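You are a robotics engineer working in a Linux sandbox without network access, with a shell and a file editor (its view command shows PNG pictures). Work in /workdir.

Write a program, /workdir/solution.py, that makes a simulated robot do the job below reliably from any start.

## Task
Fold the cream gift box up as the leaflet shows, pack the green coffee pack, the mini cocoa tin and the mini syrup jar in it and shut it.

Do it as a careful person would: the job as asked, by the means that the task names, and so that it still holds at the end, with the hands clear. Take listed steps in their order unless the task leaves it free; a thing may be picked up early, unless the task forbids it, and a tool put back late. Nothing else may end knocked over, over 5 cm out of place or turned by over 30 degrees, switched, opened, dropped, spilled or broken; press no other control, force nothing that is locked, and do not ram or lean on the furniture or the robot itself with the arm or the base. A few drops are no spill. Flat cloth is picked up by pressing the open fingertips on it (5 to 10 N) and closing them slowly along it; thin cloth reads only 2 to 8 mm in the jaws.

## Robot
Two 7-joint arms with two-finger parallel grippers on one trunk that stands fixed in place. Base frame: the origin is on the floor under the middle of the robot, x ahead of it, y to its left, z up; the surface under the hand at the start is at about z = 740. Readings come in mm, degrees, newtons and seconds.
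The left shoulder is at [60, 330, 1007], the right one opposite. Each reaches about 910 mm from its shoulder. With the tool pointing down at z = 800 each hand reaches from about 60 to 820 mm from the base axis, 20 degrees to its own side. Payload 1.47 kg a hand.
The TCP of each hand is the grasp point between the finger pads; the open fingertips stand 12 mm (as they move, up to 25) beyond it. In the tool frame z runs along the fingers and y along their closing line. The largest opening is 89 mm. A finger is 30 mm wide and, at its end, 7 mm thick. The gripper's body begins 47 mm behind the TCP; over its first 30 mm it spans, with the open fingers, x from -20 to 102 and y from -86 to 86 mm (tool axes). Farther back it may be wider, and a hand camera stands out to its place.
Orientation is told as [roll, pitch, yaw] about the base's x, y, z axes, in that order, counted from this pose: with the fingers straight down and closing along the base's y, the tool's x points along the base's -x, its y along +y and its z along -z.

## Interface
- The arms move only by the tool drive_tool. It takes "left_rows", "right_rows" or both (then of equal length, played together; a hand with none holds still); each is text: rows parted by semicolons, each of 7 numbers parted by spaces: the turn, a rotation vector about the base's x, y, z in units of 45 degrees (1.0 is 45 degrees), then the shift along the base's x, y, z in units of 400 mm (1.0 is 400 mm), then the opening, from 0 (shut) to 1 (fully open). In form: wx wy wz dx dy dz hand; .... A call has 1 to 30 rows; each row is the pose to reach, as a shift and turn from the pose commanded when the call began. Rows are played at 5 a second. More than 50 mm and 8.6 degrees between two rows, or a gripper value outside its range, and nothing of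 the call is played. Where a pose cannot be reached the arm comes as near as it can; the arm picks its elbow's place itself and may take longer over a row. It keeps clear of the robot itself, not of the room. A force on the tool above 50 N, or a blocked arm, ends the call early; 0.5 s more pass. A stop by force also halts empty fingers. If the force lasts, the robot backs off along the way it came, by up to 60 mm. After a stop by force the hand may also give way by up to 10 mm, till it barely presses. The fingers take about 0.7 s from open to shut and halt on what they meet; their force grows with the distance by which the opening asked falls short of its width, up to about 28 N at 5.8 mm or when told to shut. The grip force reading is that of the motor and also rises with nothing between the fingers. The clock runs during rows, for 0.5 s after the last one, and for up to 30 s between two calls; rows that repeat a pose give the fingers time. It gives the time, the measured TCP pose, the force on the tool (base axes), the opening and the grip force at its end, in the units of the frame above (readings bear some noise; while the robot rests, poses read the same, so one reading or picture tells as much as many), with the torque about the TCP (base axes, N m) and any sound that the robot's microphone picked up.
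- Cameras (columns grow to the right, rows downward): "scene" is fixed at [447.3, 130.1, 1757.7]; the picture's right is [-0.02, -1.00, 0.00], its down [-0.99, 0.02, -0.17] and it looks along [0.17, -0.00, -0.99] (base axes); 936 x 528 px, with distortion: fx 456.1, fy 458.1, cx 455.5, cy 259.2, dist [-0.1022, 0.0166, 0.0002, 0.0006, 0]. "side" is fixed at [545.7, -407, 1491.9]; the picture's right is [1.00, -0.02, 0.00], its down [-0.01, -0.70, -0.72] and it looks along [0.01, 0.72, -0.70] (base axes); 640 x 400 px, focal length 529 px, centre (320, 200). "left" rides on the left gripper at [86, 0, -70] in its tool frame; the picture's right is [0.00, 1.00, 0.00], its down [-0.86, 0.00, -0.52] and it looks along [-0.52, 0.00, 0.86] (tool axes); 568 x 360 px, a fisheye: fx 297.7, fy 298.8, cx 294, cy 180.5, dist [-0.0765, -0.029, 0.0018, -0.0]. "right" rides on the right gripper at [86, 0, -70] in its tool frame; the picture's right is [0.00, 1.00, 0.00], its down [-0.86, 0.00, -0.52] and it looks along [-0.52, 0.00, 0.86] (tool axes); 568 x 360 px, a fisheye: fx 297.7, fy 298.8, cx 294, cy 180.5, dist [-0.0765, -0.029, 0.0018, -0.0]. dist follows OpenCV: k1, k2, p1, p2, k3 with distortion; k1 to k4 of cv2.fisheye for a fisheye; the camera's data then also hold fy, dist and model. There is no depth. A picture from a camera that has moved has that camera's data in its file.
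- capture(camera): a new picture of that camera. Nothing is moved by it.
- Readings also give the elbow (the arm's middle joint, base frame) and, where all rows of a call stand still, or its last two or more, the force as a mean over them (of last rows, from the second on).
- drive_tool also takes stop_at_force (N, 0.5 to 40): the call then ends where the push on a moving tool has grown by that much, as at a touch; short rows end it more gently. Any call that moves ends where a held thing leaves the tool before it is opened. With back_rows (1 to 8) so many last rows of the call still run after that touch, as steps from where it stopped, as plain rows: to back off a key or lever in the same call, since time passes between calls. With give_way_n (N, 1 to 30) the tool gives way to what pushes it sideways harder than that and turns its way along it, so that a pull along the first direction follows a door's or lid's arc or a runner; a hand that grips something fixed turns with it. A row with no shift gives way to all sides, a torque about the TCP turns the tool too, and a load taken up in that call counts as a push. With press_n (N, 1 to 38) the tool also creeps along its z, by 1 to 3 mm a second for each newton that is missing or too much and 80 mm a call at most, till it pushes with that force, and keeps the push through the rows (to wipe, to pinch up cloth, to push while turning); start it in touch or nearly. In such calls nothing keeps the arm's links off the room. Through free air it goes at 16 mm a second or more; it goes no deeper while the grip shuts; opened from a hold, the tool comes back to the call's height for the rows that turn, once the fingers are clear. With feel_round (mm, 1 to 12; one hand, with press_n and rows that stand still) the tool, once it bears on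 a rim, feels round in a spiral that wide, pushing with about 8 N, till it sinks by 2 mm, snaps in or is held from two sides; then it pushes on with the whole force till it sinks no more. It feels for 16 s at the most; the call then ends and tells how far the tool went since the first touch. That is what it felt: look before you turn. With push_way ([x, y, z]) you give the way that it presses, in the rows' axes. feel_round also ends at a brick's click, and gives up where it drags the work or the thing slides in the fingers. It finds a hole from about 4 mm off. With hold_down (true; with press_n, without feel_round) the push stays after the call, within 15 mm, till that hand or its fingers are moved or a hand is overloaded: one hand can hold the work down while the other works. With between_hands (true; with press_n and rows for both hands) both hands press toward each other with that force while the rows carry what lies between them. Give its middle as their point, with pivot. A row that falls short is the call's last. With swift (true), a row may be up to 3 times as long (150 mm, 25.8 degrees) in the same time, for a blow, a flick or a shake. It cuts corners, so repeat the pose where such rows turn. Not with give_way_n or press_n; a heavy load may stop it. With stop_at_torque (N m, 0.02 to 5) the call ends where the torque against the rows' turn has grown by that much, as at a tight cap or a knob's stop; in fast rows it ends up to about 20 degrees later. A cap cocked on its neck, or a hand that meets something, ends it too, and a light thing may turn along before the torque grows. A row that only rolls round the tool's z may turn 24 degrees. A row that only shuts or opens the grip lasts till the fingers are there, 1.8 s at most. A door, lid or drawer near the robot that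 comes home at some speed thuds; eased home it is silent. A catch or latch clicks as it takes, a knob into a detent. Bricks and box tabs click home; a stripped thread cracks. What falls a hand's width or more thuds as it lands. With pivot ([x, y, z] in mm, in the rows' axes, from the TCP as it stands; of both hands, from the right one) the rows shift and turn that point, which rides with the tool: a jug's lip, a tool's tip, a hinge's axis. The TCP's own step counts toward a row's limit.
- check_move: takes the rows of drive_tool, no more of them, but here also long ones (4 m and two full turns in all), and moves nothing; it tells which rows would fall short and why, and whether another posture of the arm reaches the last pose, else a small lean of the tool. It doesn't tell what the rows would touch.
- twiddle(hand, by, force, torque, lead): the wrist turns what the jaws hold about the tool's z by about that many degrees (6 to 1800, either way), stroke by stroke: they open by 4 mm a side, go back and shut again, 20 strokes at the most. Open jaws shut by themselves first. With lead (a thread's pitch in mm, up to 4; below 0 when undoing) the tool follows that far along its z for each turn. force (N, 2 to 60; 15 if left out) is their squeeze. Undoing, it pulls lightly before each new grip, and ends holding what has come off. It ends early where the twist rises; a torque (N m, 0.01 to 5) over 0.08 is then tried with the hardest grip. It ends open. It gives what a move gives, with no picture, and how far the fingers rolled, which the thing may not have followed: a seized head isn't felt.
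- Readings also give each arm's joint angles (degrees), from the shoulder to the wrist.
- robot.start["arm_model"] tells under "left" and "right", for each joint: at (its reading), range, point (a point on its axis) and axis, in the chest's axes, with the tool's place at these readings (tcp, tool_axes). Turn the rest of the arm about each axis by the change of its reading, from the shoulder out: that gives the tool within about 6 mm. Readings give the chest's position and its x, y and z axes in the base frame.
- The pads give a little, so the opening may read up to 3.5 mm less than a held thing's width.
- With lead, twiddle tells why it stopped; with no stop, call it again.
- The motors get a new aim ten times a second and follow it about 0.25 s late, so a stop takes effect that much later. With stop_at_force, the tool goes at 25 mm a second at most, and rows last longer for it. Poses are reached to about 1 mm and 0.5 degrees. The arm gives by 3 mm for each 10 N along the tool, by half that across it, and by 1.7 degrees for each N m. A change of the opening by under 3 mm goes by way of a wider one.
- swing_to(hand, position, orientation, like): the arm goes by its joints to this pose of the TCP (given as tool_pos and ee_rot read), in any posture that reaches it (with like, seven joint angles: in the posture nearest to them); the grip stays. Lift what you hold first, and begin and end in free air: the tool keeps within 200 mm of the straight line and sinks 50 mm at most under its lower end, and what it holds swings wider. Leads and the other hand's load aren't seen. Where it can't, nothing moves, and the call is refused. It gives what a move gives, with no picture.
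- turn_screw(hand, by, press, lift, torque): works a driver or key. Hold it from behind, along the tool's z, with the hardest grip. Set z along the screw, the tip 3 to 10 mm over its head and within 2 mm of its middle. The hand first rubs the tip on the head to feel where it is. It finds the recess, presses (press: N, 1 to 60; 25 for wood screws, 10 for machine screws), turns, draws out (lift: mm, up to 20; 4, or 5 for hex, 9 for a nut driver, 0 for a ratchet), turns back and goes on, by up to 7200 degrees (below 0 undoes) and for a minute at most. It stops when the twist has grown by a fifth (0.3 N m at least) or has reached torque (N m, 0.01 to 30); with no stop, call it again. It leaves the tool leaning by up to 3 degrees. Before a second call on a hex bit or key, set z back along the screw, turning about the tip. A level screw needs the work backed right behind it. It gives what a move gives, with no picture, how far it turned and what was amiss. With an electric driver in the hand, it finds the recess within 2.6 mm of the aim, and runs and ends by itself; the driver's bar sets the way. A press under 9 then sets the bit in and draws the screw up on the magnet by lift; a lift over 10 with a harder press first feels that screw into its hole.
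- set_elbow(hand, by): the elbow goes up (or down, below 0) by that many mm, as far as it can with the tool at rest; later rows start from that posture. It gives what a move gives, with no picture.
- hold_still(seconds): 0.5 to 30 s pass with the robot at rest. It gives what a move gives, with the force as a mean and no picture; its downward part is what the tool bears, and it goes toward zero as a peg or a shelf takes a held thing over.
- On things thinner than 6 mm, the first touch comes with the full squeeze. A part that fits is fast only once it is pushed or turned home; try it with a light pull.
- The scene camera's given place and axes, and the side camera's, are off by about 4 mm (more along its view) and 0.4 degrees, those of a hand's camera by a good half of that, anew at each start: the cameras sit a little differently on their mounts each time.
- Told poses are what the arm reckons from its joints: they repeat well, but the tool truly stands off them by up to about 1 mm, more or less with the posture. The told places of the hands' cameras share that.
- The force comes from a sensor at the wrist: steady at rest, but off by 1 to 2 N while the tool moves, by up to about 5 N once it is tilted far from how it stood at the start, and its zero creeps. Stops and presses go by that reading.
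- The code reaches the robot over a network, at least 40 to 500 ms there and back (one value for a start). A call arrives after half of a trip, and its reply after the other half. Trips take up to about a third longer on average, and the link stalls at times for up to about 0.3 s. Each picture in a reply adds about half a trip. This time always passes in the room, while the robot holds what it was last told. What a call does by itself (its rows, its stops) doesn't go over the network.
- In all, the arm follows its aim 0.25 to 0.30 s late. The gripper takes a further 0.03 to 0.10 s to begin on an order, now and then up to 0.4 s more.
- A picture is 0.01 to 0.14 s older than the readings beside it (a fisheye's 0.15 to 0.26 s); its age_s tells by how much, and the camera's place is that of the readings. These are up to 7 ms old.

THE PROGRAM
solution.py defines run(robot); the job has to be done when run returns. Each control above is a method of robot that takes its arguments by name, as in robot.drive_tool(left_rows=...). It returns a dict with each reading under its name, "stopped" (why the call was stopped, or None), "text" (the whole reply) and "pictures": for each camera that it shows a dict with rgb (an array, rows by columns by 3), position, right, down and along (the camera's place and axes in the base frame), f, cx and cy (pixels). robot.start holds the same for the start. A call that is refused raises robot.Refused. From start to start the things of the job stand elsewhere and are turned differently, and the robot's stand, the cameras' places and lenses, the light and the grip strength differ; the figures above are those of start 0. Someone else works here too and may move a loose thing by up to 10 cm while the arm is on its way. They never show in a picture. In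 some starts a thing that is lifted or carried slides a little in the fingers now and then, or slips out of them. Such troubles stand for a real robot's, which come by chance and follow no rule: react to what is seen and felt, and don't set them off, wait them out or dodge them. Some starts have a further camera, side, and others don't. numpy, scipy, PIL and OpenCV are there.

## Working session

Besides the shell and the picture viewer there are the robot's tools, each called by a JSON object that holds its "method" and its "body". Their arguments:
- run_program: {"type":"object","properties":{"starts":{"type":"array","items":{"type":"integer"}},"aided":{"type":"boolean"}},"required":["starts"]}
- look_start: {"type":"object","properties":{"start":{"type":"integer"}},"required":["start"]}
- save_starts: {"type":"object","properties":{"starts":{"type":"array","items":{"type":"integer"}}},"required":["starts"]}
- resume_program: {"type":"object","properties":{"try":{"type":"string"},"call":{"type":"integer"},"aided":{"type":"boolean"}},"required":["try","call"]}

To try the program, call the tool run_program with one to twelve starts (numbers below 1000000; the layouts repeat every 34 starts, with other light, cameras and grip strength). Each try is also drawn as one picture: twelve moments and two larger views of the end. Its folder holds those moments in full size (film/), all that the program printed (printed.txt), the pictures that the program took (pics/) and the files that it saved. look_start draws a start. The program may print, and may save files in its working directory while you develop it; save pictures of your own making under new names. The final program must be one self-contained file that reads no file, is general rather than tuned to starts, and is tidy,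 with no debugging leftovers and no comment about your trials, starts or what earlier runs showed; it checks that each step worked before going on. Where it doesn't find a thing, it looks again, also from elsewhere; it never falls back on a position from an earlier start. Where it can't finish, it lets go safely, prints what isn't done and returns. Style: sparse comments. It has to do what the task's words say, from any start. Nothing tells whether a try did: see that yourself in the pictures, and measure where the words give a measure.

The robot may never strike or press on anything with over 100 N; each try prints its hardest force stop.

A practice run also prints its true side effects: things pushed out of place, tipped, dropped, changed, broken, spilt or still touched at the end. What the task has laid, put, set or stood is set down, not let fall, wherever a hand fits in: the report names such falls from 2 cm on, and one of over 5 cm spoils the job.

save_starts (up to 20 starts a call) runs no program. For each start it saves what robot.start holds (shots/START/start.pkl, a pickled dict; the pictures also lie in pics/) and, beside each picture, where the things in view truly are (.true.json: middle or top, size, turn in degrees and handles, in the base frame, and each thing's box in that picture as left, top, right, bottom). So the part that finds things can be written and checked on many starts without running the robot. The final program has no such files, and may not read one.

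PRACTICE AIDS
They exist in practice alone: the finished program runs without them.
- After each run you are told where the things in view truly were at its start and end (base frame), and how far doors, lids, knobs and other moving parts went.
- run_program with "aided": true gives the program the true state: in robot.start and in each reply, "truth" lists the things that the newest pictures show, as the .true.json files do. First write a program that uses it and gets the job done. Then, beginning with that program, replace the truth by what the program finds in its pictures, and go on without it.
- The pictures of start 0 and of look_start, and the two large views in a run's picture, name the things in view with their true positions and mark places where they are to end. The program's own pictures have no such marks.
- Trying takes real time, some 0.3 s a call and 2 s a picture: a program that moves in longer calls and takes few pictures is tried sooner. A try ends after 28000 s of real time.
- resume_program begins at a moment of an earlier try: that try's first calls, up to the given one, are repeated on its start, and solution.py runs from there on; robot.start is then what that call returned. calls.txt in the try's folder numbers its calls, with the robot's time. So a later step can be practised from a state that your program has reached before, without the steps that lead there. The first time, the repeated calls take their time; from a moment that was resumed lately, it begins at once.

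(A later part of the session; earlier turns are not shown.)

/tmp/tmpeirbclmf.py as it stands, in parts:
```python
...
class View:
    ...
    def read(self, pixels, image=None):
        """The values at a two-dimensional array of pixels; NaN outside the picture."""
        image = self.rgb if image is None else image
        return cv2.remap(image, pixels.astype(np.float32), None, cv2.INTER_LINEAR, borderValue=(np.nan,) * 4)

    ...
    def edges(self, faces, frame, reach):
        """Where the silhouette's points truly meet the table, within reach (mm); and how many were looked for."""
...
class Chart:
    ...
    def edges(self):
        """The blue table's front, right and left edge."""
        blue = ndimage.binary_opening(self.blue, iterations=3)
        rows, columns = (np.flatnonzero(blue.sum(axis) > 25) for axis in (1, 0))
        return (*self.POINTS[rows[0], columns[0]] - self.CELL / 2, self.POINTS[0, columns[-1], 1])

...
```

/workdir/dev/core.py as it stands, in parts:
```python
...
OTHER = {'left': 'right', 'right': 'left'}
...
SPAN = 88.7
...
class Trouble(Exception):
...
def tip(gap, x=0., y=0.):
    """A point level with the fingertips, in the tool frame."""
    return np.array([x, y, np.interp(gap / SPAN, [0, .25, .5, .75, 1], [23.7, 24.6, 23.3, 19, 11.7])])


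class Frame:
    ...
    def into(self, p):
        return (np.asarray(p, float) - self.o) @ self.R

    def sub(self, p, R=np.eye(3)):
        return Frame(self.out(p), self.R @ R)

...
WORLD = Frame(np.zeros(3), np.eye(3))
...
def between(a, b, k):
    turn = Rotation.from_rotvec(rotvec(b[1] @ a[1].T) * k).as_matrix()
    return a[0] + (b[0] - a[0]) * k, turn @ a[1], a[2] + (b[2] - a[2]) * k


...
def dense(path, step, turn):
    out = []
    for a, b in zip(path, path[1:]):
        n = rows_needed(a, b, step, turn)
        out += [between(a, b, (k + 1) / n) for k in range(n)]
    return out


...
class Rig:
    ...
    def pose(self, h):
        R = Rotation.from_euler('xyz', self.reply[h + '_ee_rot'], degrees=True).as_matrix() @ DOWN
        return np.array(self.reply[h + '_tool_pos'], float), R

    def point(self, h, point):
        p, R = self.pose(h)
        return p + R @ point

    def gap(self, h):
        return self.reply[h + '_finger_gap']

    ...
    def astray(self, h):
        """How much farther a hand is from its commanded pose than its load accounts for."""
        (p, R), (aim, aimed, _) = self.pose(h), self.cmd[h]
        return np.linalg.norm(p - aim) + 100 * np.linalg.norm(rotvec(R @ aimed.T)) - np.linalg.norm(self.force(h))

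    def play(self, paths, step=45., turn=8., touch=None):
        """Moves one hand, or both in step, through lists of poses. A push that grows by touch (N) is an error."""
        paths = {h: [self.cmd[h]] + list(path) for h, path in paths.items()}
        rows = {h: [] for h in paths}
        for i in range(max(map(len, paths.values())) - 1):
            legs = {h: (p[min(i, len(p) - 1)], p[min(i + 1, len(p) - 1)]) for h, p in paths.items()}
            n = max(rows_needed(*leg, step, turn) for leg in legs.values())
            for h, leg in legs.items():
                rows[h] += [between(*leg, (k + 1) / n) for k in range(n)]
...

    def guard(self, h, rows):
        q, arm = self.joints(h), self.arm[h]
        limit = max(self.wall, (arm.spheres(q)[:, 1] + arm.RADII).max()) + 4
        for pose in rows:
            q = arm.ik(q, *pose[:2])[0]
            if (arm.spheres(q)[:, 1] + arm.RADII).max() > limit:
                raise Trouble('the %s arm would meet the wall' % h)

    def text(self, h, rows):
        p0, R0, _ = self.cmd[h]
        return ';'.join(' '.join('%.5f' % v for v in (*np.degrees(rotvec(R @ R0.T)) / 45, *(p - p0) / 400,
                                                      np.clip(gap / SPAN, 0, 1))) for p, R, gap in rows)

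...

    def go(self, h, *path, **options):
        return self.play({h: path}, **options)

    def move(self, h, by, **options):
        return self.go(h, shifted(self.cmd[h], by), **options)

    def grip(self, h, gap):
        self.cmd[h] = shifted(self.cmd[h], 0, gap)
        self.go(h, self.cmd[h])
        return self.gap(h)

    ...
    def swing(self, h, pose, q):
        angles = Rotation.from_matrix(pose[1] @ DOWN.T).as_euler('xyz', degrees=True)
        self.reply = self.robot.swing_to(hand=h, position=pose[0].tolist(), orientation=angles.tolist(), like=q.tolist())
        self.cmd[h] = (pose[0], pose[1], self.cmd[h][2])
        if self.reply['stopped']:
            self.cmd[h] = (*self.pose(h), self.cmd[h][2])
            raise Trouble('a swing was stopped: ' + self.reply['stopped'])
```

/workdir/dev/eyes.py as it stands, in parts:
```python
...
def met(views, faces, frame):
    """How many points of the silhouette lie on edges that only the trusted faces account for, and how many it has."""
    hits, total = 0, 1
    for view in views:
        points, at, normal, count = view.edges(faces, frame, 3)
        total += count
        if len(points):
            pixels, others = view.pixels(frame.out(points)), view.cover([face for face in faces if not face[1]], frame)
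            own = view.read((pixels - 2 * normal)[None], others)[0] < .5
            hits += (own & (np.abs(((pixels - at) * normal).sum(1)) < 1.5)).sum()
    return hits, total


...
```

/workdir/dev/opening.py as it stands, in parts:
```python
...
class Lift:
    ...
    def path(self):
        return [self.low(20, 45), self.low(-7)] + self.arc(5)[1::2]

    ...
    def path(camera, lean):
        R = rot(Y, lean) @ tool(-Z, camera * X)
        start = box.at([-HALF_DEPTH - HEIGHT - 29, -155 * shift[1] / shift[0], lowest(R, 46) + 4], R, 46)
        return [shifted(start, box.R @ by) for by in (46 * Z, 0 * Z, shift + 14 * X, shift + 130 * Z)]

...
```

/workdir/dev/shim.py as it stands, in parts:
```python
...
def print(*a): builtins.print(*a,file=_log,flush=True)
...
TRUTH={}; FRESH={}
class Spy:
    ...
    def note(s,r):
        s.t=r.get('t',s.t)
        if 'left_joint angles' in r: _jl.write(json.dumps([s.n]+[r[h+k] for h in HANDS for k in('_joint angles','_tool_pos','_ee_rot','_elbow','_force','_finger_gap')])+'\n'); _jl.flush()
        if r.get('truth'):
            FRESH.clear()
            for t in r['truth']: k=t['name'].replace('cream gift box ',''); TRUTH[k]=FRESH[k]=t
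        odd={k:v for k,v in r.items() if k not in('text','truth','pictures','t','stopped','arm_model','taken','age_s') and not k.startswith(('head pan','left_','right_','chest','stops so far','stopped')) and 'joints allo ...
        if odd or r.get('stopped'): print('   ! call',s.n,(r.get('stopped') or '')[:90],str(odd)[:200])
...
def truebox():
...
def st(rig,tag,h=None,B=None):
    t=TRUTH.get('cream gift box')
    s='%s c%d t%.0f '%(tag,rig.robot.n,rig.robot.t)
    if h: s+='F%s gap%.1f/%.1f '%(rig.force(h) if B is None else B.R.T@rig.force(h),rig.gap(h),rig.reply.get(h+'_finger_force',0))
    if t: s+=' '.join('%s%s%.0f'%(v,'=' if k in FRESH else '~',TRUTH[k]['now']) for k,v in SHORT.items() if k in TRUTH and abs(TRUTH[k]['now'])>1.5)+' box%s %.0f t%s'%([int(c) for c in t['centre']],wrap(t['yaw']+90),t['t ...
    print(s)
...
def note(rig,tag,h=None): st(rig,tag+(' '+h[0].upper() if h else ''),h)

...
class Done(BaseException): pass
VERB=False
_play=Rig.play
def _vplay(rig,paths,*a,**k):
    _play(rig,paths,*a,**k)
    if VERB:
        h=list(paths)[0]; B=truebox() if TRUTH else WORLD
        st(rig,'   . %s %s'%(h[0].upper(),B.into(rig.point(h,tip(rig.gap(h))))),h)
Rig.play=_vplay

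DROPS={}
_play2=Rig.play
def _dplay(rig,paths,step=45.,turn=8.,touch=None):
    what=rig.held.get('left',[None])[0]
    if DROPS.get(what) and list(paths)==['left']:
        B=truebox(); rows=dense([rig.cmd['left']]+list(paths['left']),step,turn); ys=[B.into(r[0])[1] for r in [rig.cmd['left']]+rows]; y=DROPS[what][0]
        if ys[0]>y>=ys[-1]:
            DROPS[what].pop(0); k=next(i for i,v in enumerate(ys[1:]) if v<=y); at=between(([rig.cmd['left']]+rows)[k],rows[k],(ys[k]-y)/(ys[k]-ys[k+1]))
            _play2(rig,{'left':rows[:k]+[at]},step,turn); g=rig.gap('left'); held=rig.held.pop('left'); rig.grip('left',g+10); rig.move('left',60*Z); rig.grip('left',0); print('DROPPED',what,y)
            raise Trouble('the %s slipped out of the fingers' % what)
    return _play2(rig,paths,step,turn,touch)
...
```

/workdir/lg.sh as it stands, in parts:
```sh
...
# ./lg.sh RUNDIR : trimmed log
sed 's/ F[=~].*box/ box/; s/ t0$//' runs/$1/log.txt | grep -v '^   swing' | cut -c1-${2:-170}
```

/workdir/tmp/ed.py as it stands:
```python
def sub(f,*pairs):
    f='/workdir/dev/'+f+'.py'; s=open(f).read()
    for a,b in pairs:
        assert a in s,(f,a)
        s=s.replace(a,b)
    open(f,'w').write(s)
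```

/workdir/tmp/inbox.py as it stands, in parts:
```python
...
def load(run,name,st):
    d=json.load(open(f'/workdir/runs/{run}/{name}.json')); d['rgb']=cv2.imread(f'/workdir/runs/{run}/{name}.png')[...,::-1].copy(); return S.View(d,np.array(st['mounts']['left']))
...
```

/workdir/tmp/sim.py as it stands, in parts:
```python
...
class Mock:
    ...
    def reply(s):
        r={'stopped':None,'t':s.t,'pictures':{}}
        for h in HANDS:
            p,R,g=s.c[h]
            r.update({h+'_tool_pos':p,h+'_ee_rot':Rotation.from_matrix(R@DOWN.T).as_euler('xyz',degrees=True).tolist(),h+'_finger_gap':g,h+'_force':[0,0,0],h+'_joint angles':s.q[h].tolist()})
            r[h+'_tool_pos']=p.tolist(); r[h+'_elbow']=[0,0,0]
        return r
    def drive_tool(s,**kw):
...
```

{"method": "run_program", "body": {"starts": [201,202,205,314,1]}}

```text
start 201: the program ran to its end; ended at 93 s after 51 calls; force stops 0; side effects: none; picture: runs/084_start201/film.png
truly, at the start (base frame, mm): cream gift box middle [402.0, 175.0, 741.0], turned -91.0 degrees; green coffee pack middle [547.0, 383.0, 756.0], turned -176.0 degrees; cream gift box inside top [406.0, 175.0, 743.0], turned -91.0 degrees; mini cocoa tin middle [481.0, 501.0, 758.0], turned 40.0 degrees; mini syrup jar middle [470.0, 404.0, 760.0], turned 119.0 degrees; cream gift box right back ear middle [476.0, 62.0, 741.0], turned to 0.0 degrees (shut 90.0, open 0.0); cream gift box right lid wing middle [554.0, 73.0, 741.0], turned to 0.0 degrees (shut 90.0, open 0.0); cream gift box right outer wall middle [400.0, 56.0, 741.0], turned to -0.0 degrees (shut 90.0, open 0.0); cream gift box right wall top middle [400.0, 28.0, 741.0], turned to -0.0 degrees (shut 90.0, open 0.0); cream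 gift box right inner wall middle [400.0, 0.0, 741.0], turned to 0.0 degrees (shut 90.0, open 0.0); cream gift box back wall middle [479.0, 175.0, 741.0], turned to -0.0 degrees (shut 90.0, open 0.0); cream gift box lid middle [554.0, 174.0, 741.0], turned to -0.0 degrees (shut 90.0, open 0.0); cream gift box left inner wall middle [404.0, 351.0, 741.0], turned to 0.0 degrees (shut 90.0, open 0.0); cream gift box left wall top middle [404.0, 323.0, 741.0], turned to -0.0 degrees (shut 90.0, open 0.0); cream gift box right front ear middle [325.0, 64.0, 741.0], turned to -0.0 degrees (shut 90.0, open 0.0); cream gift box left front ear middle [328.0, 288.0, 741.0], turned to -0.0 degrees (shut 90.0, open 0.0)
truly, at the end (base frame, mm): cream gift box middle [403.0, 175.0, 742.0], turned -90.0 degrees; green coffee pack middle [547.0, 383.0, 756.0], turned -176.0 degrees; cream gift box inside top [407.0, 175.0, 743.0], turned -90.0 degrees; mini cocoa tin middle [481.0, 501.0, 758.0], turned 40.0 degrees; mini syrup jar middle [470.0, 404.0, 760.0], turned 119.0 degrees; cream gift box left front ear middle [338.0, 287.0, 762.0], turned to 0.0 degrees (shut 90.0, open 0.0); cream gift box front wall middle [338.0, 175.0, 763.0], turned to 57.6 degrees (shut 90.0, open 0.0); cream gift box left outer wall middle [403.0, 294.0, 742.0], turned to 0.1 degrees (shut 90.0, open 0.0); cream gift box left wall top middle [402.0, 323.0, 742.0], turned to -0.0 degrees (shut 90.0, open 0.0); cream gift box left inner wall middle [402.0, 351.0, 742.0], turned to -0.0 degrees (shut 90.0, open 0.0); cream gift box left back ear middle [478.0, 288.0, 742.0], turned to 0.0 degrees (shut 90.0, open 0.0); cream gift box back wall middle [480.0, 176.0, 742.0], turned to 0.0 degrees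 (shut 90.0, open 0.0); cream gift box right front ear middle [339.0, 63.0, 762.0], turned to 0.0 degrees (shut 90.0, open 0.0); cream gift box left lid wing middle [556.0, 276.0, 742.0], turned to -0.0 degrees (shut 90.0, open 0.0); cream gift box right outer wall middle [403.0, 56.0, 742.0], turned to 0.0 degrees (shut 90.0, open 0.0); cream gift box lid middle [555.0, 176.0, 742.0], turned to -0.0 degrees (shut 90.0, open 0.0)
truly, parts that move: cream gift box right back ear turns from 90 (shut) to 0 (open) degrees: 0 at the start, 0 to 0 on the way, 0 at the end; cream gift box right lid wing turns from 90 (shut) to 0 (open) degrees: 0 at the start, 0 to 0 on the way, 0 at the end; cream gift box right outer wall turns from 90 (shut) to 0 (open) degrees: -0 at the start, -0 to -0 on the way, 0 at the end; cream gift box right wall top turns from 90 (shut) to 0 (open) degrees: -0 at the start, -0 to -0 on the way, -0 at the end; cream gift box right inner wall turns from 90 (shut) to 0 (open) degrees: 0 at the start, 0 to 0 on the way, -0 at the end; cream gift box back wall turns from 90 (shut) to 0 (open) degrees: -0 at the start, -0 to -0 on the way, 0 at the end; cream gift box lid turns from 90 (shut) to 0 (open) degrees: -0 at the start, -0 to -0 on the way, -0 at the end; cream gift box left inner wall turns from 90 (shut) to 0 (open) degrees: 0 at the start, 0 to 0 on the way, -0 at the end

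start 202: the program ran to its end; ended at 95 s after 55 calls; force stops 0; side effects: none; picture: runs/084_start202/film.png
truly, at the start (base frame, mm): cream gift box middle [581.0, 76.0, 741.0], turned -67.0 degrees; green coffee pack middle [465.0, 355.0, 756.0], turned 172.0 degrees; cream gift box inside top [584.0, 78.0, 743.0], turned -67.0 degrees; mini cocoa tin middle [740.0, 475.0, 758.0], turned 20.0 degrees; mini syrup jar middle [667.0, 381.0, 760.0], turned -17.0 degrees; cream gift box front wall middle [510.0, 47.0, 741.0], turned to 0.0 degrees (shut 90.0, open 0.0); cream gift box right front ear middle [554.0, -56.0, 741.0], turned to -0.0 degrees (shut 90.0, open 0.0); cream gift box right outer wall middle [627.0, -34.0, 741.0], turned to -0.0 degrees (shut 90.0, open 0.0); cream gift box left front ear middle [468.0, 151.0, 741.0], turned to -0.0 degrees (shut 90.0, open 0.0); cream gift box right wall top middle [638.0, -60.0, 741.0], turned to -0.0 degrees (shut 90.0, open 0.0); cream gift box right inner wall middle [649.0, -86.0, 741.0], turned to 0.0 degrees (shut 90.0, open 0.0); cream gift box left outer wall middle [535.0, 186.0, 741.0], turned to -0.0 degrees (shut 90.0, open 0.0); cream gift box back wall middle [652.0, 106.0, 741.0], turned to -0.0 degrees (shut 90.0, open 0.0); cream gift box right back ear middle [694.0, 2.0, 741.0], turned to 0.0 degrees (shut 90.0, open 0.0); cream gift box left wall top middle [524.0, 213.0, 741.0], turned to -0.0 degrees (shut 90.0, open 0.0); cream gift box left inner wall middle [513.0, 238.0, 741.0], turned to 0.0 degrees (shut 90.0, open 0.0)
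truly, at the end (base frame, mm): cream gift box middle [582.0, 77.0, 742.0], turned -66.0 degrees; green coffee pack middle [465.0, 355.0, 756.0], turned 172.0 degrees; cream gift box inside top [586.0, 79.0, 743.0], turned -66.0 degrees; mini cocoa tin middle [740.0, 475.0, 758.0], turned 20.0 degrees; mini syrup jar middle [667.0, 381.0, 760.0], turned -17.0 degrees; cream gift box left front ear middle [478.0, 154.0, 762.0], turned to 0.0 degrees (shut 90.0, open 0.0); cream gift box left inner wall middle [511.0, 238.0, 742.0], turned to -0.0 degrees (shut 90.0, open 0.0); cream gift box left wall top middle [523.0, 212.0, 742.0], turned to -0.0 degrees (shut 90.0, open 0.0); cream gift box left outer wall middle [534.0, 186.0, 742.0], turned to 0.4 degrees (shut 90.0, open 0.0); cream gift box left back ear middle [606.0, 210.0, 742.0], turned to 0.0 degrees (shut 90.0, open 0.0); cream gift box front wall middle [522.0, 51.0, 763.0], turned to 57.4 degrees (shut 90.0, open 0.0)
truly, parts that move: cream gift box front wall turns from 90 (shut) to 0 (open) degrees: 0 at the start, 0 to 57.4 on the way, 57.4 at the end; cream gift box right front ear turns from 90 (shut) to 0 (open) degrees: -0 at the start, -0 to -0 on the way, 0 at the end; cream gift box right outer wall turns from 90 (shut) to 0 (open) degrees: -0 at the start, -0 to 0.1 on the way, 0.1 at the end; cream gift box left front ear turns from 90 (shut) to 0 (open) degrees: -0 at the start, -0 to -0 on the way, 0 at the end; cream gift box right wall top turns from 90 (shut) to 0 (open) degrees: -0 at the start, -0 to -0 on the way, -0 at the end; cream gift box right inner wall turns from 90 (shut) to 0 (open) degrees: 0 at the start, 0 to 0 on the way, -0 at the end; cream gift box left outer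 wall turns from 90 (shut) to 0 (open) degrees: -0 at the start, -0 to 0.4 on the way, 0.4 at the end; cream gift box back wall turns from 90 (shut) to 0 (open) degrees: -0 at the start, -0 to 0.2 on the way, 0.1 at the end

start 205: the program ran to its end; ended at 91 s after 53 calls; force stops 0; side effects: none; picture: runs/084_start205/film.png
truly, at the start (base frame, mm): cream gift box middle [570.0, 143.0, 741.0], turned -116.0 degrees; green coffee pack middle [759.0, 431.0, 756.0], turned 97.0 degrees; cream gift box inside top [574.0, 141.0, 743.0], turned -116.0 degrees; mini cocoa tin middle [601.0, 444.0, 758.0], turned -62.0 degrees; mini syrup jar middle [676.0, 416.0, 760.0], turned 114.0 degrees; cream gift box right front ear middle [454.0, 74.0, 741.0], turned to -0.0 degrees (shut 90.0, open 0.0); cream gift box right inner wall middle [494.0, -16.0, 741.0], turned to 0.0 degrees (shut 90.0, open 0.0); cream gift box right wall top middle [506.0, 10.0, 741.0], turned to -0.0 degrees (shut 90.0, open 0.0); cream gift box right outer wall middle [519.0, 36.0, 741.0], turned to -0.0 degrees (shut 90.0, open 0.0); cream gift box front wall middle [501.0, 176.0, 741.0], turned to 0.0 degrees (shut 90.0, open 0.0); cream gift box left front ear middle [550.0, 277.0, 741.0], turned to -0.0 degrees (shut 90.0, open 0.0); cream gift box right back ear middle [590.0, 9.0, 741.0], turned to 0.0 degrees (shut 90.0, open 0.0); cream gift box back wall middle [640.0, 110.0, 741.0], turned to -0.0 degrees (shut 90.0, open 0.0); cream gift box left inner wall middle [646.0, 302.0, 741.0], turned to 0.0 degrees (shut 90.0, open 0.0); cream gift box left wall top middle [634.0, 276.0, 741.0], turned to -0.0 degrees (shut 90.0, open 0.0); cream gift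 box left outer wall middle [622.0, 250.0, 741.0], turned to -0.0 degrees (shut 90.0, open 0.0)
truly, at the end (base frame, mm): cream gift box middle [572.0, 142.0, 742.0], turned -117.0 degrees; green coffee pack middle [759.0, 431.0, 756.0], turned 97.0 degrees; cream gift box inside top [575.0, 140.0, 743.0], turned -117.0 degrees; mini cocoa tin middle [601.0, 444.0, 758.0], turned -62.0 degrees; mini syrup jar middle [676.0, 416.0, 760.0], turned 114.0 degrees; cream gift box front wall middle [513.0, 171.0, 763.0], turned to 57.2 degrees (shut 90.0, open 0.0); cream gift box left front ear middle [564.0, 271.0, 762.0], turned to 0.0 degrees (shut 90.0, open 0.0); cream gift box right front ear middle [464.0, 71.0, 762.0], turned to 0.0 degrees (shut 90.0, open 0.0); cream gift box left outer wall middle [625.0, 248.0, 742.0], turned to 0.5 degrees (shut 90.0, open 0.0); cream gift box left wall top middle [638.0, 274.0, 742.0], turned to -0.0 degrees (shut 90.0, open 0.0); cream gift box left inner wall middle [650.0, 299.0, 742.0], turned to -0.0 degrees (shut 90.0, open 0.0); cream gift box right outer wall middle [518.0, 36.0, 742.0], turned to 0.5 degrees (shut 90.0, open 0.0); cream gift box right wall top middle [505.0, 10.0, 742.0], turned to -0.0 degrees (shut 90.0, open 0.0)
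truly, parts that move: cream gift box right front ear turns from 90 (shut) to 0 (open) degrees: -0 at the start, -0 to -0 on the way, 0 at the end; cream gift box right inner wall turns from 90 (shut) to 0 (open) degrees: 0 at the start, 0 to 0 on the way, -0 at the end; cream gift box right wall top turns from 90 (shut) to 0 (open) degrees: -0 at the start, -0 to -0 on the way, -0 at the end; cream gift box right outer wall turns from 90 (shut) to 0 (open) degrees: -0 at the start, -0 to 0.5 on the way, 0.5 at the end; cream gift box front wall turns from 90 (shut) to 0 (open) degrees: 0 at the start, 0 to 57.2 on the way, 57.2 at the end; cream gift box left front ear turns from 90 (shut) to 0 (open) degrees: -0 at the start, -0 to -0 on the way, 0 at the end; cream gift box right back ear turns from 90 (shut) to 0 (open) degrees: 0 at the start, 0 to 0 on the way, 0 at the end; cream gift box back wall turns from 90 (shut) to 0 (open) degrees: -0 at the start, -0 to 0.3 on the way, 0.1 at the end

start 314: the program ran to its end; ended at 115 s after 55 calls; force stops 0; side effects: none; picture: runs/084_start314/film.png
truly, at the start (base frame, mm): cream gift box middle [552.0, 104.0, 741.0], turned -81.0 degrees; green coffee pack middle [606.0, 448.0, 756.0], turned 88.0 degrees; cream gift box inside top [556.0, 105.0, 743.0], turned -81.0 degrees; mini cocoa tin middle [523.0, 353.0, 758.0], turned -46.0 degrees; mini syrup jar middle [669.0, 302.0, 760.0], turned 159.0 degrees; cream gift box right front ear middle [494.0, -18.0, 741.0], turned to -0.0 degrees (shut 90.0, open 0.0); cream gift box front wall middle [476.0, 93.0, 741.0], turned to 0.0 degrees (shut 90.0, open 0.0); cream gift box right outer wall middle [570.0, -14.0, 741.0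], turned to -0.0 degrees (shut 90.0, open 0.0); cream gift box right wall top middle [574.0, -42.0, 741.0], turned to -0.0 degrees (shut 90.0, open 0.0); cream gift box right inner wall middle [578.0, -70.0, 741.0], turned to 0.0 degrees (shut 90.0, open 0.0); cream gift box left front ear middle [461.0, 204.0, 741.0], turned to -0.0 degrees (shut 90.0, open 0.0); cream gift box left inner wall middle [526.0, 278.0, 741.0], turned to 0.0 degrees (shut 90.0, open 0.0); cream gift box right back ear middle [643.0, 4.0, 741.0], turned to 0.0 degrees (shut 90.0, open 0.0); cream gift box left wall top middle [530.0, 250.0, 741.0], turned to -0.0 degrees (shut 90.0, open 0.0); cream gift box back wall middle [628.0, 115.0, 741.0], turned to -0.0 degrees (shut 90.0, open 0.0); cream gift box left outer wall middle [534.0, 222.0, 741.0], turned to -0.0 degrees (shut 90.0, open 0.0)
truly, at the end (base frame, mm): cream gift box middle [553.0, 104.0, 742.0], turned -81.0 degrees; green coffee pack middle [606.0, 448.0, 756.0], turned 88.0 degrees; cream gift box inside top [557.0, 105.0, 743.0], turned -81.0 degrees; mini cocoa tin middle [523.0, 353.0, 758.0], turned -46.0 degrees; mini syrup jar middle [669.0, 302.0, 760.0], turned 159.0 degrees; cream gift box left front ear middle [471.0, 204.0, 762.0], turned to 0.0 degrees (shut 90.0, open 0.0); cream gift box left inner wall middle [524.0, 278.0, 742.0], turned to -0.0 degrees (shut 90.0, open 0.0); cream gift box left wall top middle [529.0, 250.0, 742.0], turned to -0.0 degrees (shut 90.0, open 0.0); cream gift box left outer wall middle [533.0, 221.0, 742.0], turned to 0.4 degrees (shut 90.0, open 0.0); cream gift box front wall middle [488.0, 93.0, 763.0], turned to 57.2 degrees (shut 90.0, open 0.0); cream gift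 box left back ear middle [609.0, 227.0, 742.0], turned to 0.0 degrees (shut 90.0, open 0.0); cream gift box right front ear middle [507.0, -17.0, 762.0], turned to 0.0 degrees (shut 90.0, open 0.0); cream gift box back wall middle [629.0, 117.0, 742.0], turned to 0.0 degrees (shut 90.0, open 0.0)
truly, parts that move: cream gift box right front ear turns from 90 (shut) to 0 (open) degrees: -0 at the start, -0 to -0 on the way, 0 at the end; cream gift box front wall turns from 90 (shut) to 0 (open) degrees: 0 at the start, 0 to 57.2 on the way, 57.2 at the end; cream gift box right outer wall turns from 90 (shut) to 0 (open) degrees: -0 at the start, -0 to -0 on the way, 0 at the end; cream gift box right wall top turns from 90 (shut) to 0 (open) degrees: -0 at the start, -0 to -0 on the way, -0 at the end; cream gift box right inner wall turns from 90 (shut) to 0 (open) degrees: 0 at the start, 0 to 0 on the way, -0 at the end; cream gift box left front ear turns from 90 (shut) to 0 (open) degrees: -0 at the start, -0 to -0 on the way, 0 at the end; cream gift box left inner wall turns from 90 (shut) to 0 (open) degrees: 0 at the start, 0 to 0 on the way, -0 at the end; cream gift box right back ear turns from 90 (shut) to 0 (open) degrees: 0 at the start, 0 to 0 on the way, 0 at the end

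start 1: the program ran to its end; ended at 92 s after 54 calls; force stops 0; side effects: none; picture: runs/084_start1/film.png
truly, at the start (base frame, mm): cream gift box middle [570.0, 143.0, 741.0], turned -116.0 degrees; green coffee pack middle [759.0, 431.0, 756.0], turned 97.0 degrees; cream gift box inside top [574.0, 141.0, 743.0], turned -116.0 degrees; mini cocoa tin middle [601.0, 444.0, 758.0], turned -62.0 degrees; mini syrup jar middle [676.0, 416.0, 760.0], turned 114.0 degrees; cream gift box right front ear middle [454.0, 74.0, 741.0], turned to -0.0 degrees (shut 90.0, open 0.0); cream gift box right wall top middle [506.0, 10.0, 741.0], turned to -0.0 degrees (shut 90.0, open 0.0); cream gift box right outer wall middle [519.0, 36.0, 741.0], turned to -0.0 degrees (shut 90.0, open 0.0); cream gift box right inner wall middle [494.0, -16.0, 741.0], turned to 0.0 degrees (shut 90.0, open 0.0); cream gift box right back ear middle [590.0, 9.0, 741.0], turned to 0.0 degrees (shut 90.0, open 0.0); cream gift box front wall middle [501.0, 176.0, 741.0], turned to 0.0 degrees (shut 90.0, open 0.0); cream gift box back wall middle [640.0, 110.0, 741.0], turned to -0.0 degrees (shut 90.0, open 0.0); cream gift box right lid wing middle [665.0, -14.0, 741.0], turned to 0.0 degrees (shut 90.0, open 0.0); cream gift box lid middle [708.0, 77.0, 741.0], turned to -0.0 degrees (shut 90.0, open 0.0); cream gift box left front ear middle [550.0, 277.0, 741.0], turned to -0.0 degrees (shut 90.0, open 0.0); cream gift box left outer wall middle [622.0, 250.0, 741.0], turned to -0.0 degrees (shut 90.0, open 0.0)
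truly, at the end (base frame, mm): cream gift box middle [571.0, 142.0, 742.0], turned -116.0 degrees; green coffee pack middle [759.0, 431.0, 756.0], turned 97.0 degrees; cream gift box inside top [574.0, 140.0, 743.0], turned -116.0 degrees; mini cocoa tin middle [601.0, 444.0, 758.0], turned -62.0 degrees; mini syrup jar middle [676.0, 416.0, 760.0], turned 114.0 degrees; cream gift box front wall middle [512.0, 171.0, 763.0], turned to 58.2 degrees (shut 90.0, open 0.0); cream gift box left front ear middle [562.0, 271.0, 762.0], turned to 0.0 degrees (shut 90.0, open 0.0); cream gift box right front ear middle [464.0, 70.0, 762.0], turned to 0.0 degrees (shut 90.0, open 0.0); cream gift box left outer wall middle [623.0, 249.0, 742.0], turned to 0.2 degrees (shut 90.0, open 0.0); cream gift box left wall top middle [636.0, 275.0, 742.0], turned to -0.0 degrees (shut 90.0, open 0.0); cream gift box left inner wall middle [648.0, 300.0, 742.0], turned to -0.0 degrees (shut 90.0, open 0.0); cream gift box right outer wall middle [518.0, 35.0, 742.0], turned to 0.0 degrees (shut 90.0, open 0.0); cream gift box right wall top middle [506.0, 9.0, 742.0], turned to -0.0 degrees (shut 90.0, open 0.0)
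truly, parts that move: cream gift box right front ear turns from 90 (shut) to 0 (open) degrees: -0 at the start, -0 to -0 on the way, 0 at the end; cream gift box right wall top turns from 90 (shut) to 0 (open) degrees: -0 at the start, -0 to -0 on the way, -0 at the end; cream gift box right outer wall turns from 90 (shut) to 0 (open) degrees: -0 at the start, -0 to -0 on the way, 0 at the end; cream gift box right inner wall turns from 90 (shut) to 0 (open) degrees: 0 at the start, 0 to 0 on the way, -0 at the end; cream gift box right back ear turns from 90 (shut) to 0 (open) degrees: 0 at the start, 0 to 0 on the way, 0 at the end; cream gift box front wall turns from 90 (shut) to 0 (open) degrees: 0 at the start, 0 to 58.3 on the way, 58.2 at the end; cream gift box back wall turns from 90 (shut) to 0 (open) degrees: -0 at the start, -0 to 0.1 on the way, 0 at the end; cream gift box right lid wing turns from 90 (shut) to 0 (open) degrees: 0 at the start, 0 to 0 on the way, 0 at the end
```

```bash
cd /workdir; grep -n "\.play(\|Rig.play" dev/*.py tmp/mock.py; grep -n "met(" dev/*.py; grep -h "^   ! call.*stop" runs/0[6-8]*/log.txt | sed -E 's/[0-9]+/N/g' | cut -c1-110 | sort | uniq -c
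```

```text
dev/core.py:270:                return self.play({h: r[max(done - 2, 0):] for h, r in rows.items()}, step, turn, touch)
dev/core.py:296:        return self.play({h: path}, **options)
dev/shim.py:80:_play=Rig.play
dev/shim.py:86:Rig.play=_vplay
dev/shim.py:89:_play2=Rig.play
dev/shim.py:99:Rig.play=_dplay
dev/eyes.py:132:def met(views, faces, frame):
dev/site.py:134:        scores = np.array([met(views, [(face, not firm) for face, firm in faces], self.box)[0] for faces in shapes])
      2    ! call N stopped in row N (left hand): the arm was blocked (forearm on something outside); the comm {'the l
      8    ! call N stopped in row N (left hand): the arm was blocked; the commanded pose is now the measured  {'the l
      8    ! call N stopped in row N (left hand): the force on the tool changed by as much as was asked; the c {}
      4    ! call N stopped in row N (left hand): the force on the tool passed its limit at N N (the reading {}
      5    ! call N stopped in row N (left hand): the held thing left the tool; the commanded pose is now the {}
      1    ! call N stopped in row N (right hand): the force on the tool changed by as much as was asked; the  {}
      1    ! call N stopped in row N (right hand): the force on the tool passed its limit at N N (the readin {}
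      1    ! call N stopped in row N (right hand): the force on the tool passed its limit at N N (the reading {}
      7    ! call N stopped in row N (right hand): the held thing left the tool; the commanded pose is now th {}
      3    ! call N stopped in row N (right hand): the held thing left the tool; the commanded pose is now the {}
```

```bash
cd /workdir; grep -c "arm was blocked" runs/0[6-8]*/log.txt | grep -v ":0"; python3 - <<'P'
import sys,re; sys.path.insert(0,'tmp')
from ed import sub
s=open('dev/core.py').read()
a=s.index("    def play(self, paths"); b=s.index("    def guard(self")
s=s[:a]+'''    def resync(self, h, gap):
        self.cmd[h] = (*self.pose(h), gap)

    def go(self, h, *path, step=45., turn=8., touch=None):
        """Moves a hand through poses. A push that grows by touch (N) is an error."""
        rows = dense([self.cmd[h], *path], step, turn)
        for i in range(0, len(rows), 30):
            part = rows[i:i + 30]
            self.guard(h, part)
            self.reply = self.robot.drive_tool(**{h + '_rows': self.text(h, part)}, **({'stop_at_force': touch} if touch else {}))
            stopped = self.reply['stopped'] or ''
            self.clicks += 'click' in str(self.reply.get('heard'))
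            moved = np.linalg.norm(part[-1][0] - self.cmd[h][0]) > 5
            self.cmd[h] = part[-1]
            if moved and self.astray(h) > 20:
                stopped = stopped or 'the %s hand fell short' % h
            if stopped or moved and self.astray(h) > 4:
                note(self, 'resync %.1f' % self.astray(h), h)
                self.resync(h, min(self.gap(h), SPAN) if stopped and h not in self.held else part[-1][2])
            if OTHER[h] + ' hand' in stopped:
                self.resync(OTHER[h], self.cmd[OTHER[h]][2])
            for hand, (what, least) in list(self.held.items()):
                if self.gap(hand) < least:
                    del self.held[hand]
                    raise Trouble('the %s slipped out of the fingers' % what)
            if 'left the tool' in stopped:
                # Card that gives way in the jaws reads like a lost load.
                done = i + int((re.findall(r'row (\\d+)', stopped) or [len(part)])[0])
                return self.go(h, *rows[max(done - 2, 0):], step=step, turn=turn, touch=touch)
            if stopped:
                raise Trouble('a move was stopped: ' + stopped)

'''+s[b:]
s=s.replace('''    def go(self, h, *path, **options):
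        return self.play({h: path}, **options)

''','')
s=s.replace("            self.cmd[h] = (*self.pose(h), self.cmd[h][2])\n            raise Trouble('a swing","            self.resync(h, self.cmd[h][2])\n            raise Trouble('a swing")
open('dev/core.py','w').write(s)
s=open('dev/shim.py').read()
s=s[:s.index("VERB=False")]+'''VERB=False
_go=Rig.go
def _vgo(rig,h,*a,**k):
    _go(rig,h,*a,**k)
    if VERB:
        B=truebox() if TRUTH else WORLD
        st(rig,'   . %s %s'%(h[0].upper(),B.into(rig.point(h,tip(rig.gap(h))))),h)
DROPS={}
def _dgo(rig,h,*path,step=45.,turn=8.,touch=None):
    what=rig.held.get('left',[None])[0]
    if DROPS.get(what) and h=='left':
        B=truebox(); rows=dense([rig.cmd['left'],*path],step,turn); ys=[B.into(r[0])[1] for r in [rig.cmd['left']]+rows]; y=DROPS[what][0]
        if ys[0]>y>=ys[-1]:
            DROPS[what].pop(0); k=next(i for i,v in enumerate(ys[1:]) if v<=y); at=between(([rig.cmd['left']]+rows)[k],rows[k],(ys[k]-y)/(ys[k]-ys[k+1]))
            _vgo(rig,h,*rows[:k],at,step=step,turn=turn); g=rig.gap('left'); held=rig.held.pop('left'); rig.grip('left',g+10); rig.move('left',60*Z); rig.grip('left',0); print('DROPPED',what,y)
            raise Trouble('the %s slipped out of the fingers' % what)
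    return _vgo(rig,h,*path,step=step,turn=turn,touch=touch)
Rig.go=_dgo
'''
open('dev/shim.py','w').write(s)
sub('eyes',('''"""How many points of the silhouette lie on edges that only the trusted faces account for, and how many it has."""
    hits, total = 0, 1
    for view in views:
        points, at, normal, count = view.edges(faces, frame, 3)
        total += count
''','''"""How many points of the silhouette lie on edges that only the trusted faces account for."""
    hits = 0
    for view in views:
        points, at, normal, _ = view.edges(faces, frame, 3)
'''),("    return hits, total\n","    return hits\n"))
sub('site',("for face, firm in faces], self.box)[0] for faces in shapes])","for face, firm in faces], self.box) for faces in shapes])"))
P
grep -h -B1 -A1 "left the tool" runs/0[6-8]*/log.txt | sed -E 's/ F[=~].*box/ box/' | cut -c1-110 | grep -v "^--" | head -40; grep -n "play\|met" tmp/mock.py
```

```text
runs/074_start307/log.txt:20
down R c212 t386 F[0.8 1.  2.2] gap35.8/0.5 box[413, 10, 741] -1 t0
   ! call 213 stopped in row 11 (right hand): the held thing left the tool; the commanded pose is now th {}
resync -0.5 R c213 t390 F[-0.1  1.2 -0.2] gap10.2/0.3 box[413, 8, 742] -1 t0
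plan 2 least 20 L c409 t713 F[-0.1  0.1  0.3] gap40.3/0.1 box[414, 10, 741] 0 t0
   ! call 413 stopped in row 2 (right hand): the held thing left the tool; the commanded pose is now the {}
resync 17.9 R c413 t726 F[-3.1 -1.1  3.3] gap34.6/2.7 box[418, 11, 741] 0 t0
down R c204 t332 F[-0.4  1.2  1.3] gap36.4/1.0 box[466, -33, 741] 0 t0
   ! call 205 stopped in row 11 (right hand): the held thing left the tool; the commanded pose is now th {}
resync -0.6 R c205 t336 F[-0.5  1.9 -0.4] gap10.0/0.7 box[466, -34, 742] 0 t0
take cocoa tin L c262 t412 F[-0.2 -0.2 -0.2] gap43.6/27.8 box[466, -34, 741] 0 t0
   ! call 263 stopped in row 13 (left hand): the held thing left the tool; the commanded pose is now the {}
resync 89.3 L c263 t415 F[-0.5 -0.4  0. ] gap0.0/22.5 box[466, -34, 741] 0 t0
down L c169 t349 F[ 0.4 -1.9  2.2] gap36.8/0.5 box[454, -34, 741] 0 t0
   ! call 170 stopped in row 11 (left hand): the held thing left the tool; the commanded pose is now the {}
resync -0.6 L c170 t353 F[-0.6 -1.4  0.6] gap10.0/1.0 box[454, -32, 742] 0 t0
locate [487.8  12. ] -127.7 share 0.39/0.37 c55 t90 box[489, 13, 742] -127 t0
   ! call 57 stopped in row 5 (right hand): the held thing left the tool; the commanded pose is now the {}
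resync 0.5 R c57 t97 F[0.3 0.1 0.2] gap9.7/0.1 box[484, 9, 742] -128 t0
   ! call 58 stopped in row 2 (right hand): the held thing left the tool; the commanded pose is now the {}
resync 0.6 R c58 t99 F[ 0.2 -0.2  0.1] gap12.7/0.0 box[483, 7, 742] -128 t0
down R c404 t649 F[1.6 1.2 2. ] gap36.4/0.4 box[474, -39, 741] 0 t0
   ! call 405 stopped in row 11 (right hand): the held thing left the tool; the commanded pose is now th {}
resync -0.7 R c405 t653 F[ 1.6 -0.8  0.3] gap10.4/1.0 box[474, -39, 742] 0 t0
down R c221 t415 F[0.6 0.9 2. ] gap35.9/0.5 box[474, 17, 741] 0 t0
   ! call 222 stopped in row 11 (right hand): the held thing left the tool; the commanded pose is now th {}
resync -0.4 R c222 t418 F[ 0.  -0.8  0.6] gap10.4/0.4 box[474, 17, 741] 0 t0
down L c169 t285 F[-0.9 -1.4  1.7] gap36.3/0.4 box[476, -34, 741] 0 t0
   ! call 170 stopped in row 11 (left hand): the held thing left the tool; the commanded pose is now the {}
resync 0.7 L c170 t289 F[-0.6  0.  -0.2] gap10.5/0.8 box[476, -33, 742] 0 t0
down R c198 t379 F[-0.7  1.1  1.6] gap36.0/1.1 box[470, -32, 741] 0 t0
   ! call 199 stopped in row 11 (right hand): the held thing left the tool; the commanded pose is now th {}
resync -0.2 R c199 t383 F[-1.   0.2  0. ] gap10.5/0.8 box[469, -31, 742] 0 t0
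locate [470.5 -36.3] 0.5 share 0.57/0.57 c251 t464 box[472, -36, 741] 0 t0
   ! call 252 stopped in row 12 (left hand): the held thing left the tool; the commanded pose is now the {}
resync 217.6 L c252 t468 F[-1.7 -1.5 -1.1] gap0.0/17.5 box[472, -36, 741] 0 t0
locate [471.1 -35.4] 0.1 share 0.59/0.62 c294 t529 box[472, -36, 741] 0 t0
   ! call 295 stopped in row 11 (left hand): the held thing left the tool; the commanded pose is now the {}
resync 30.1 L c295 t533 F[-1.2 -1.4 -1. ] gap0.0/17.9 box[472, -36, 741] 0 t0
down R c192 t404 F[0.6 1.4 1.5] gap36.0/0.3 box[464, 18, 741] 1 t0
   ! call 193 stopped in row 11 (right hand): the held thing left the tool; the commanded pose is now th {}
27:    S.Rig.feel=feel; S.Rig.take=take; S.Rig.press=lambda *a:None; S.Rig.bear=lambda s,*a:setattr(s,'clicks',s.clicks+1); S.met=lambda *a:(1,1)
```

```bash
cd /workdir; ls; cat tmp/mock.py | head -80; wc -l dev/*.py
```

```text
__pycache__
dev
dev_ctx11
dev_ctx4
fin.py
last.sh
lg.sh
mk.sh
mon.sh
pics
rs.sh
runs
shots
solution.py
start0
tmp
import sys,pickle,time,io,traceback; sys.path.insert(0,'/workdir/tmp')
from sim import *
import importlib.util,shutil,tempfile
_f=tempfile.mktemp('.py'); open(_f,'w').write(''.join(open('/workdir/dev/%s.py'%k).read() for k in 'core eyes site opening folding packing closing main'.split()))
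_s=importlib.util.spec_from_file_location('S',_f); S=importlib.util.module_from_spec(_s); _s.loader.exec_module(S); np.set_printoptions(precision=1,suppress=True,linewidth=200)
L=pickle.load(open('/workdir/tmp/layouts.pkl','rb'))
THR=int(os.environ.get('THR',5))
def mock(i,verbose=False,until=None):
    l=L[i]; start=pickle.load(open(f'/workdir/shots/{i}/start.pkl','rb')); out=[]; cur=['']; worst={}
    def note(rig,tag,h=None):
        if tag.startswith('=='): cur[0]=tag[3:]
        if tag.startswith('plan'):
            v=int(tag.split()[3]); worst[cur[0]]=min(worst.get(cur[0],99),v)
        if verbose and (not until or until==cur[0]): print(tag,h or '','t%.0f'%rig.robot.t)
    S.note=note; S.print=lambda *a: out.append(' '.join(map(str,a))) if not verbose else print(*a)
    def survey(s):
        s.edges=l['edges']; s.rig.wall=round((l['edges'][2]-487)/50)*50+487-3.5; s.rig.park('right'); s.rig.leaflet=Frame.flat(*l['leaflet']); s.box=Frame.flat(*l['box'])
        sides=[-X,-Y,X,Y]
        for _ in range(2):
            v,k=s.look_from(s.box.out([50,0,0]),sides); sides=[sides[k-2],sides[k-1],sides[k-3]] if len(sides)==4 else sides
        s.shape({})
        for it,p in zip(s.items,l['items']): it.frame=Frame.flat(p[0],p[1],p[2]+90)
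    T=S.Site
    T.survey=survey; T.look=lambda s,c:None; T.locate=lambda s,free=():0.; T.spot_items=lambda s,v:None; T.spot=lambda s,i,v:True; T.gauge=lambda s,n,a:(s.shape({n:a}),a)[1]
    def feel(s,h,way,force,far,step): s.move(h,way*(22 if far==32 else 3)); return force
    def take(s,h,what,a,b): s.grip(h,0); s.held[h]=what,-1
    S.Rig.feel=feel; S.Rig.take=take; S.Rig.press=lambda *a:None; S.Rig.bear=lambda s,*a:setattr(s,'clicks',s.clicks+1); S.met=lambda *a:(1,1)
    def lrun(s,rig,h,push): rig.go(h,s.low(20,8),s.low(-7),s.low(5),*s.swap(5),*s.arc(5)); return True
    S.Lift.run=lrun
    T.spot_close=lambda s,i,v:True
    if not hasattr(S,'_sd'): S._sd=S.deliver
    def sd(site,it,pick,spot,*a):
        S._sd(site,it,pick,spot,*a)
        if spot: out.append('relay '+it.name)
    S.deliver=sd
    if not hasattr(S,'_ch'): S._ch=S.Rig.choose
    def choose(s,h,paths,*a,**k):
        p=S._ch(s,h,paths,*a,**k)
        if verbose and p.least<THR and (not until or until==cur[0]): print('LOW',h,p.least,p.number,len(paths)); explain(s,h,p.path+list(k.get('later',[])))
        return p
    S.Rig.choose=choose
    m=Mock(start); site=S.Site(S.Rig(m)); t0=time.time()
    for name,step in S.steps_for(site):
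        note(site.rig,'== '+name)
        try: step()
        except S.Trouble as e:
            out.append('FAIL %s: %s'%(name,e))
            if 'seat' in name and 'did not' in str(e): out.pop(); continue
            break
        if name==until: break
    return site,'%2d wall%.0f home %s t%.0f cpu%.0f low %s %s'%(i,site.rig.wall+3-m.ymax,site.box.o[:2].round(),m.t,time.time()-t0,{k:v for k,v in worst.items() if v<12},out)
if __name__=='__main__':
    if sys.argv[1]=='v': print(mock(int(sys.argv[2]),True,*sys.argv[3:])[1])
    else:
        import multiprocessing as mp
        def f(i): return mock(i)[1]
        with mp.Pool(2) as p:
            for r in p.imap(f,range(34) if sys.argv[1]=='all' else map(int,sys.argv[1:])): print(r,flush=True)
  122 dev/closing.py
  486 dev/core.py
  252 dev/eyes.py
  243 dev/folding.py
   56 dev/main.py
  290 dev/opening.py
  159 dev/packing.py
   96 dev/shim.py
  199 dev/site.py
 1903 total
```

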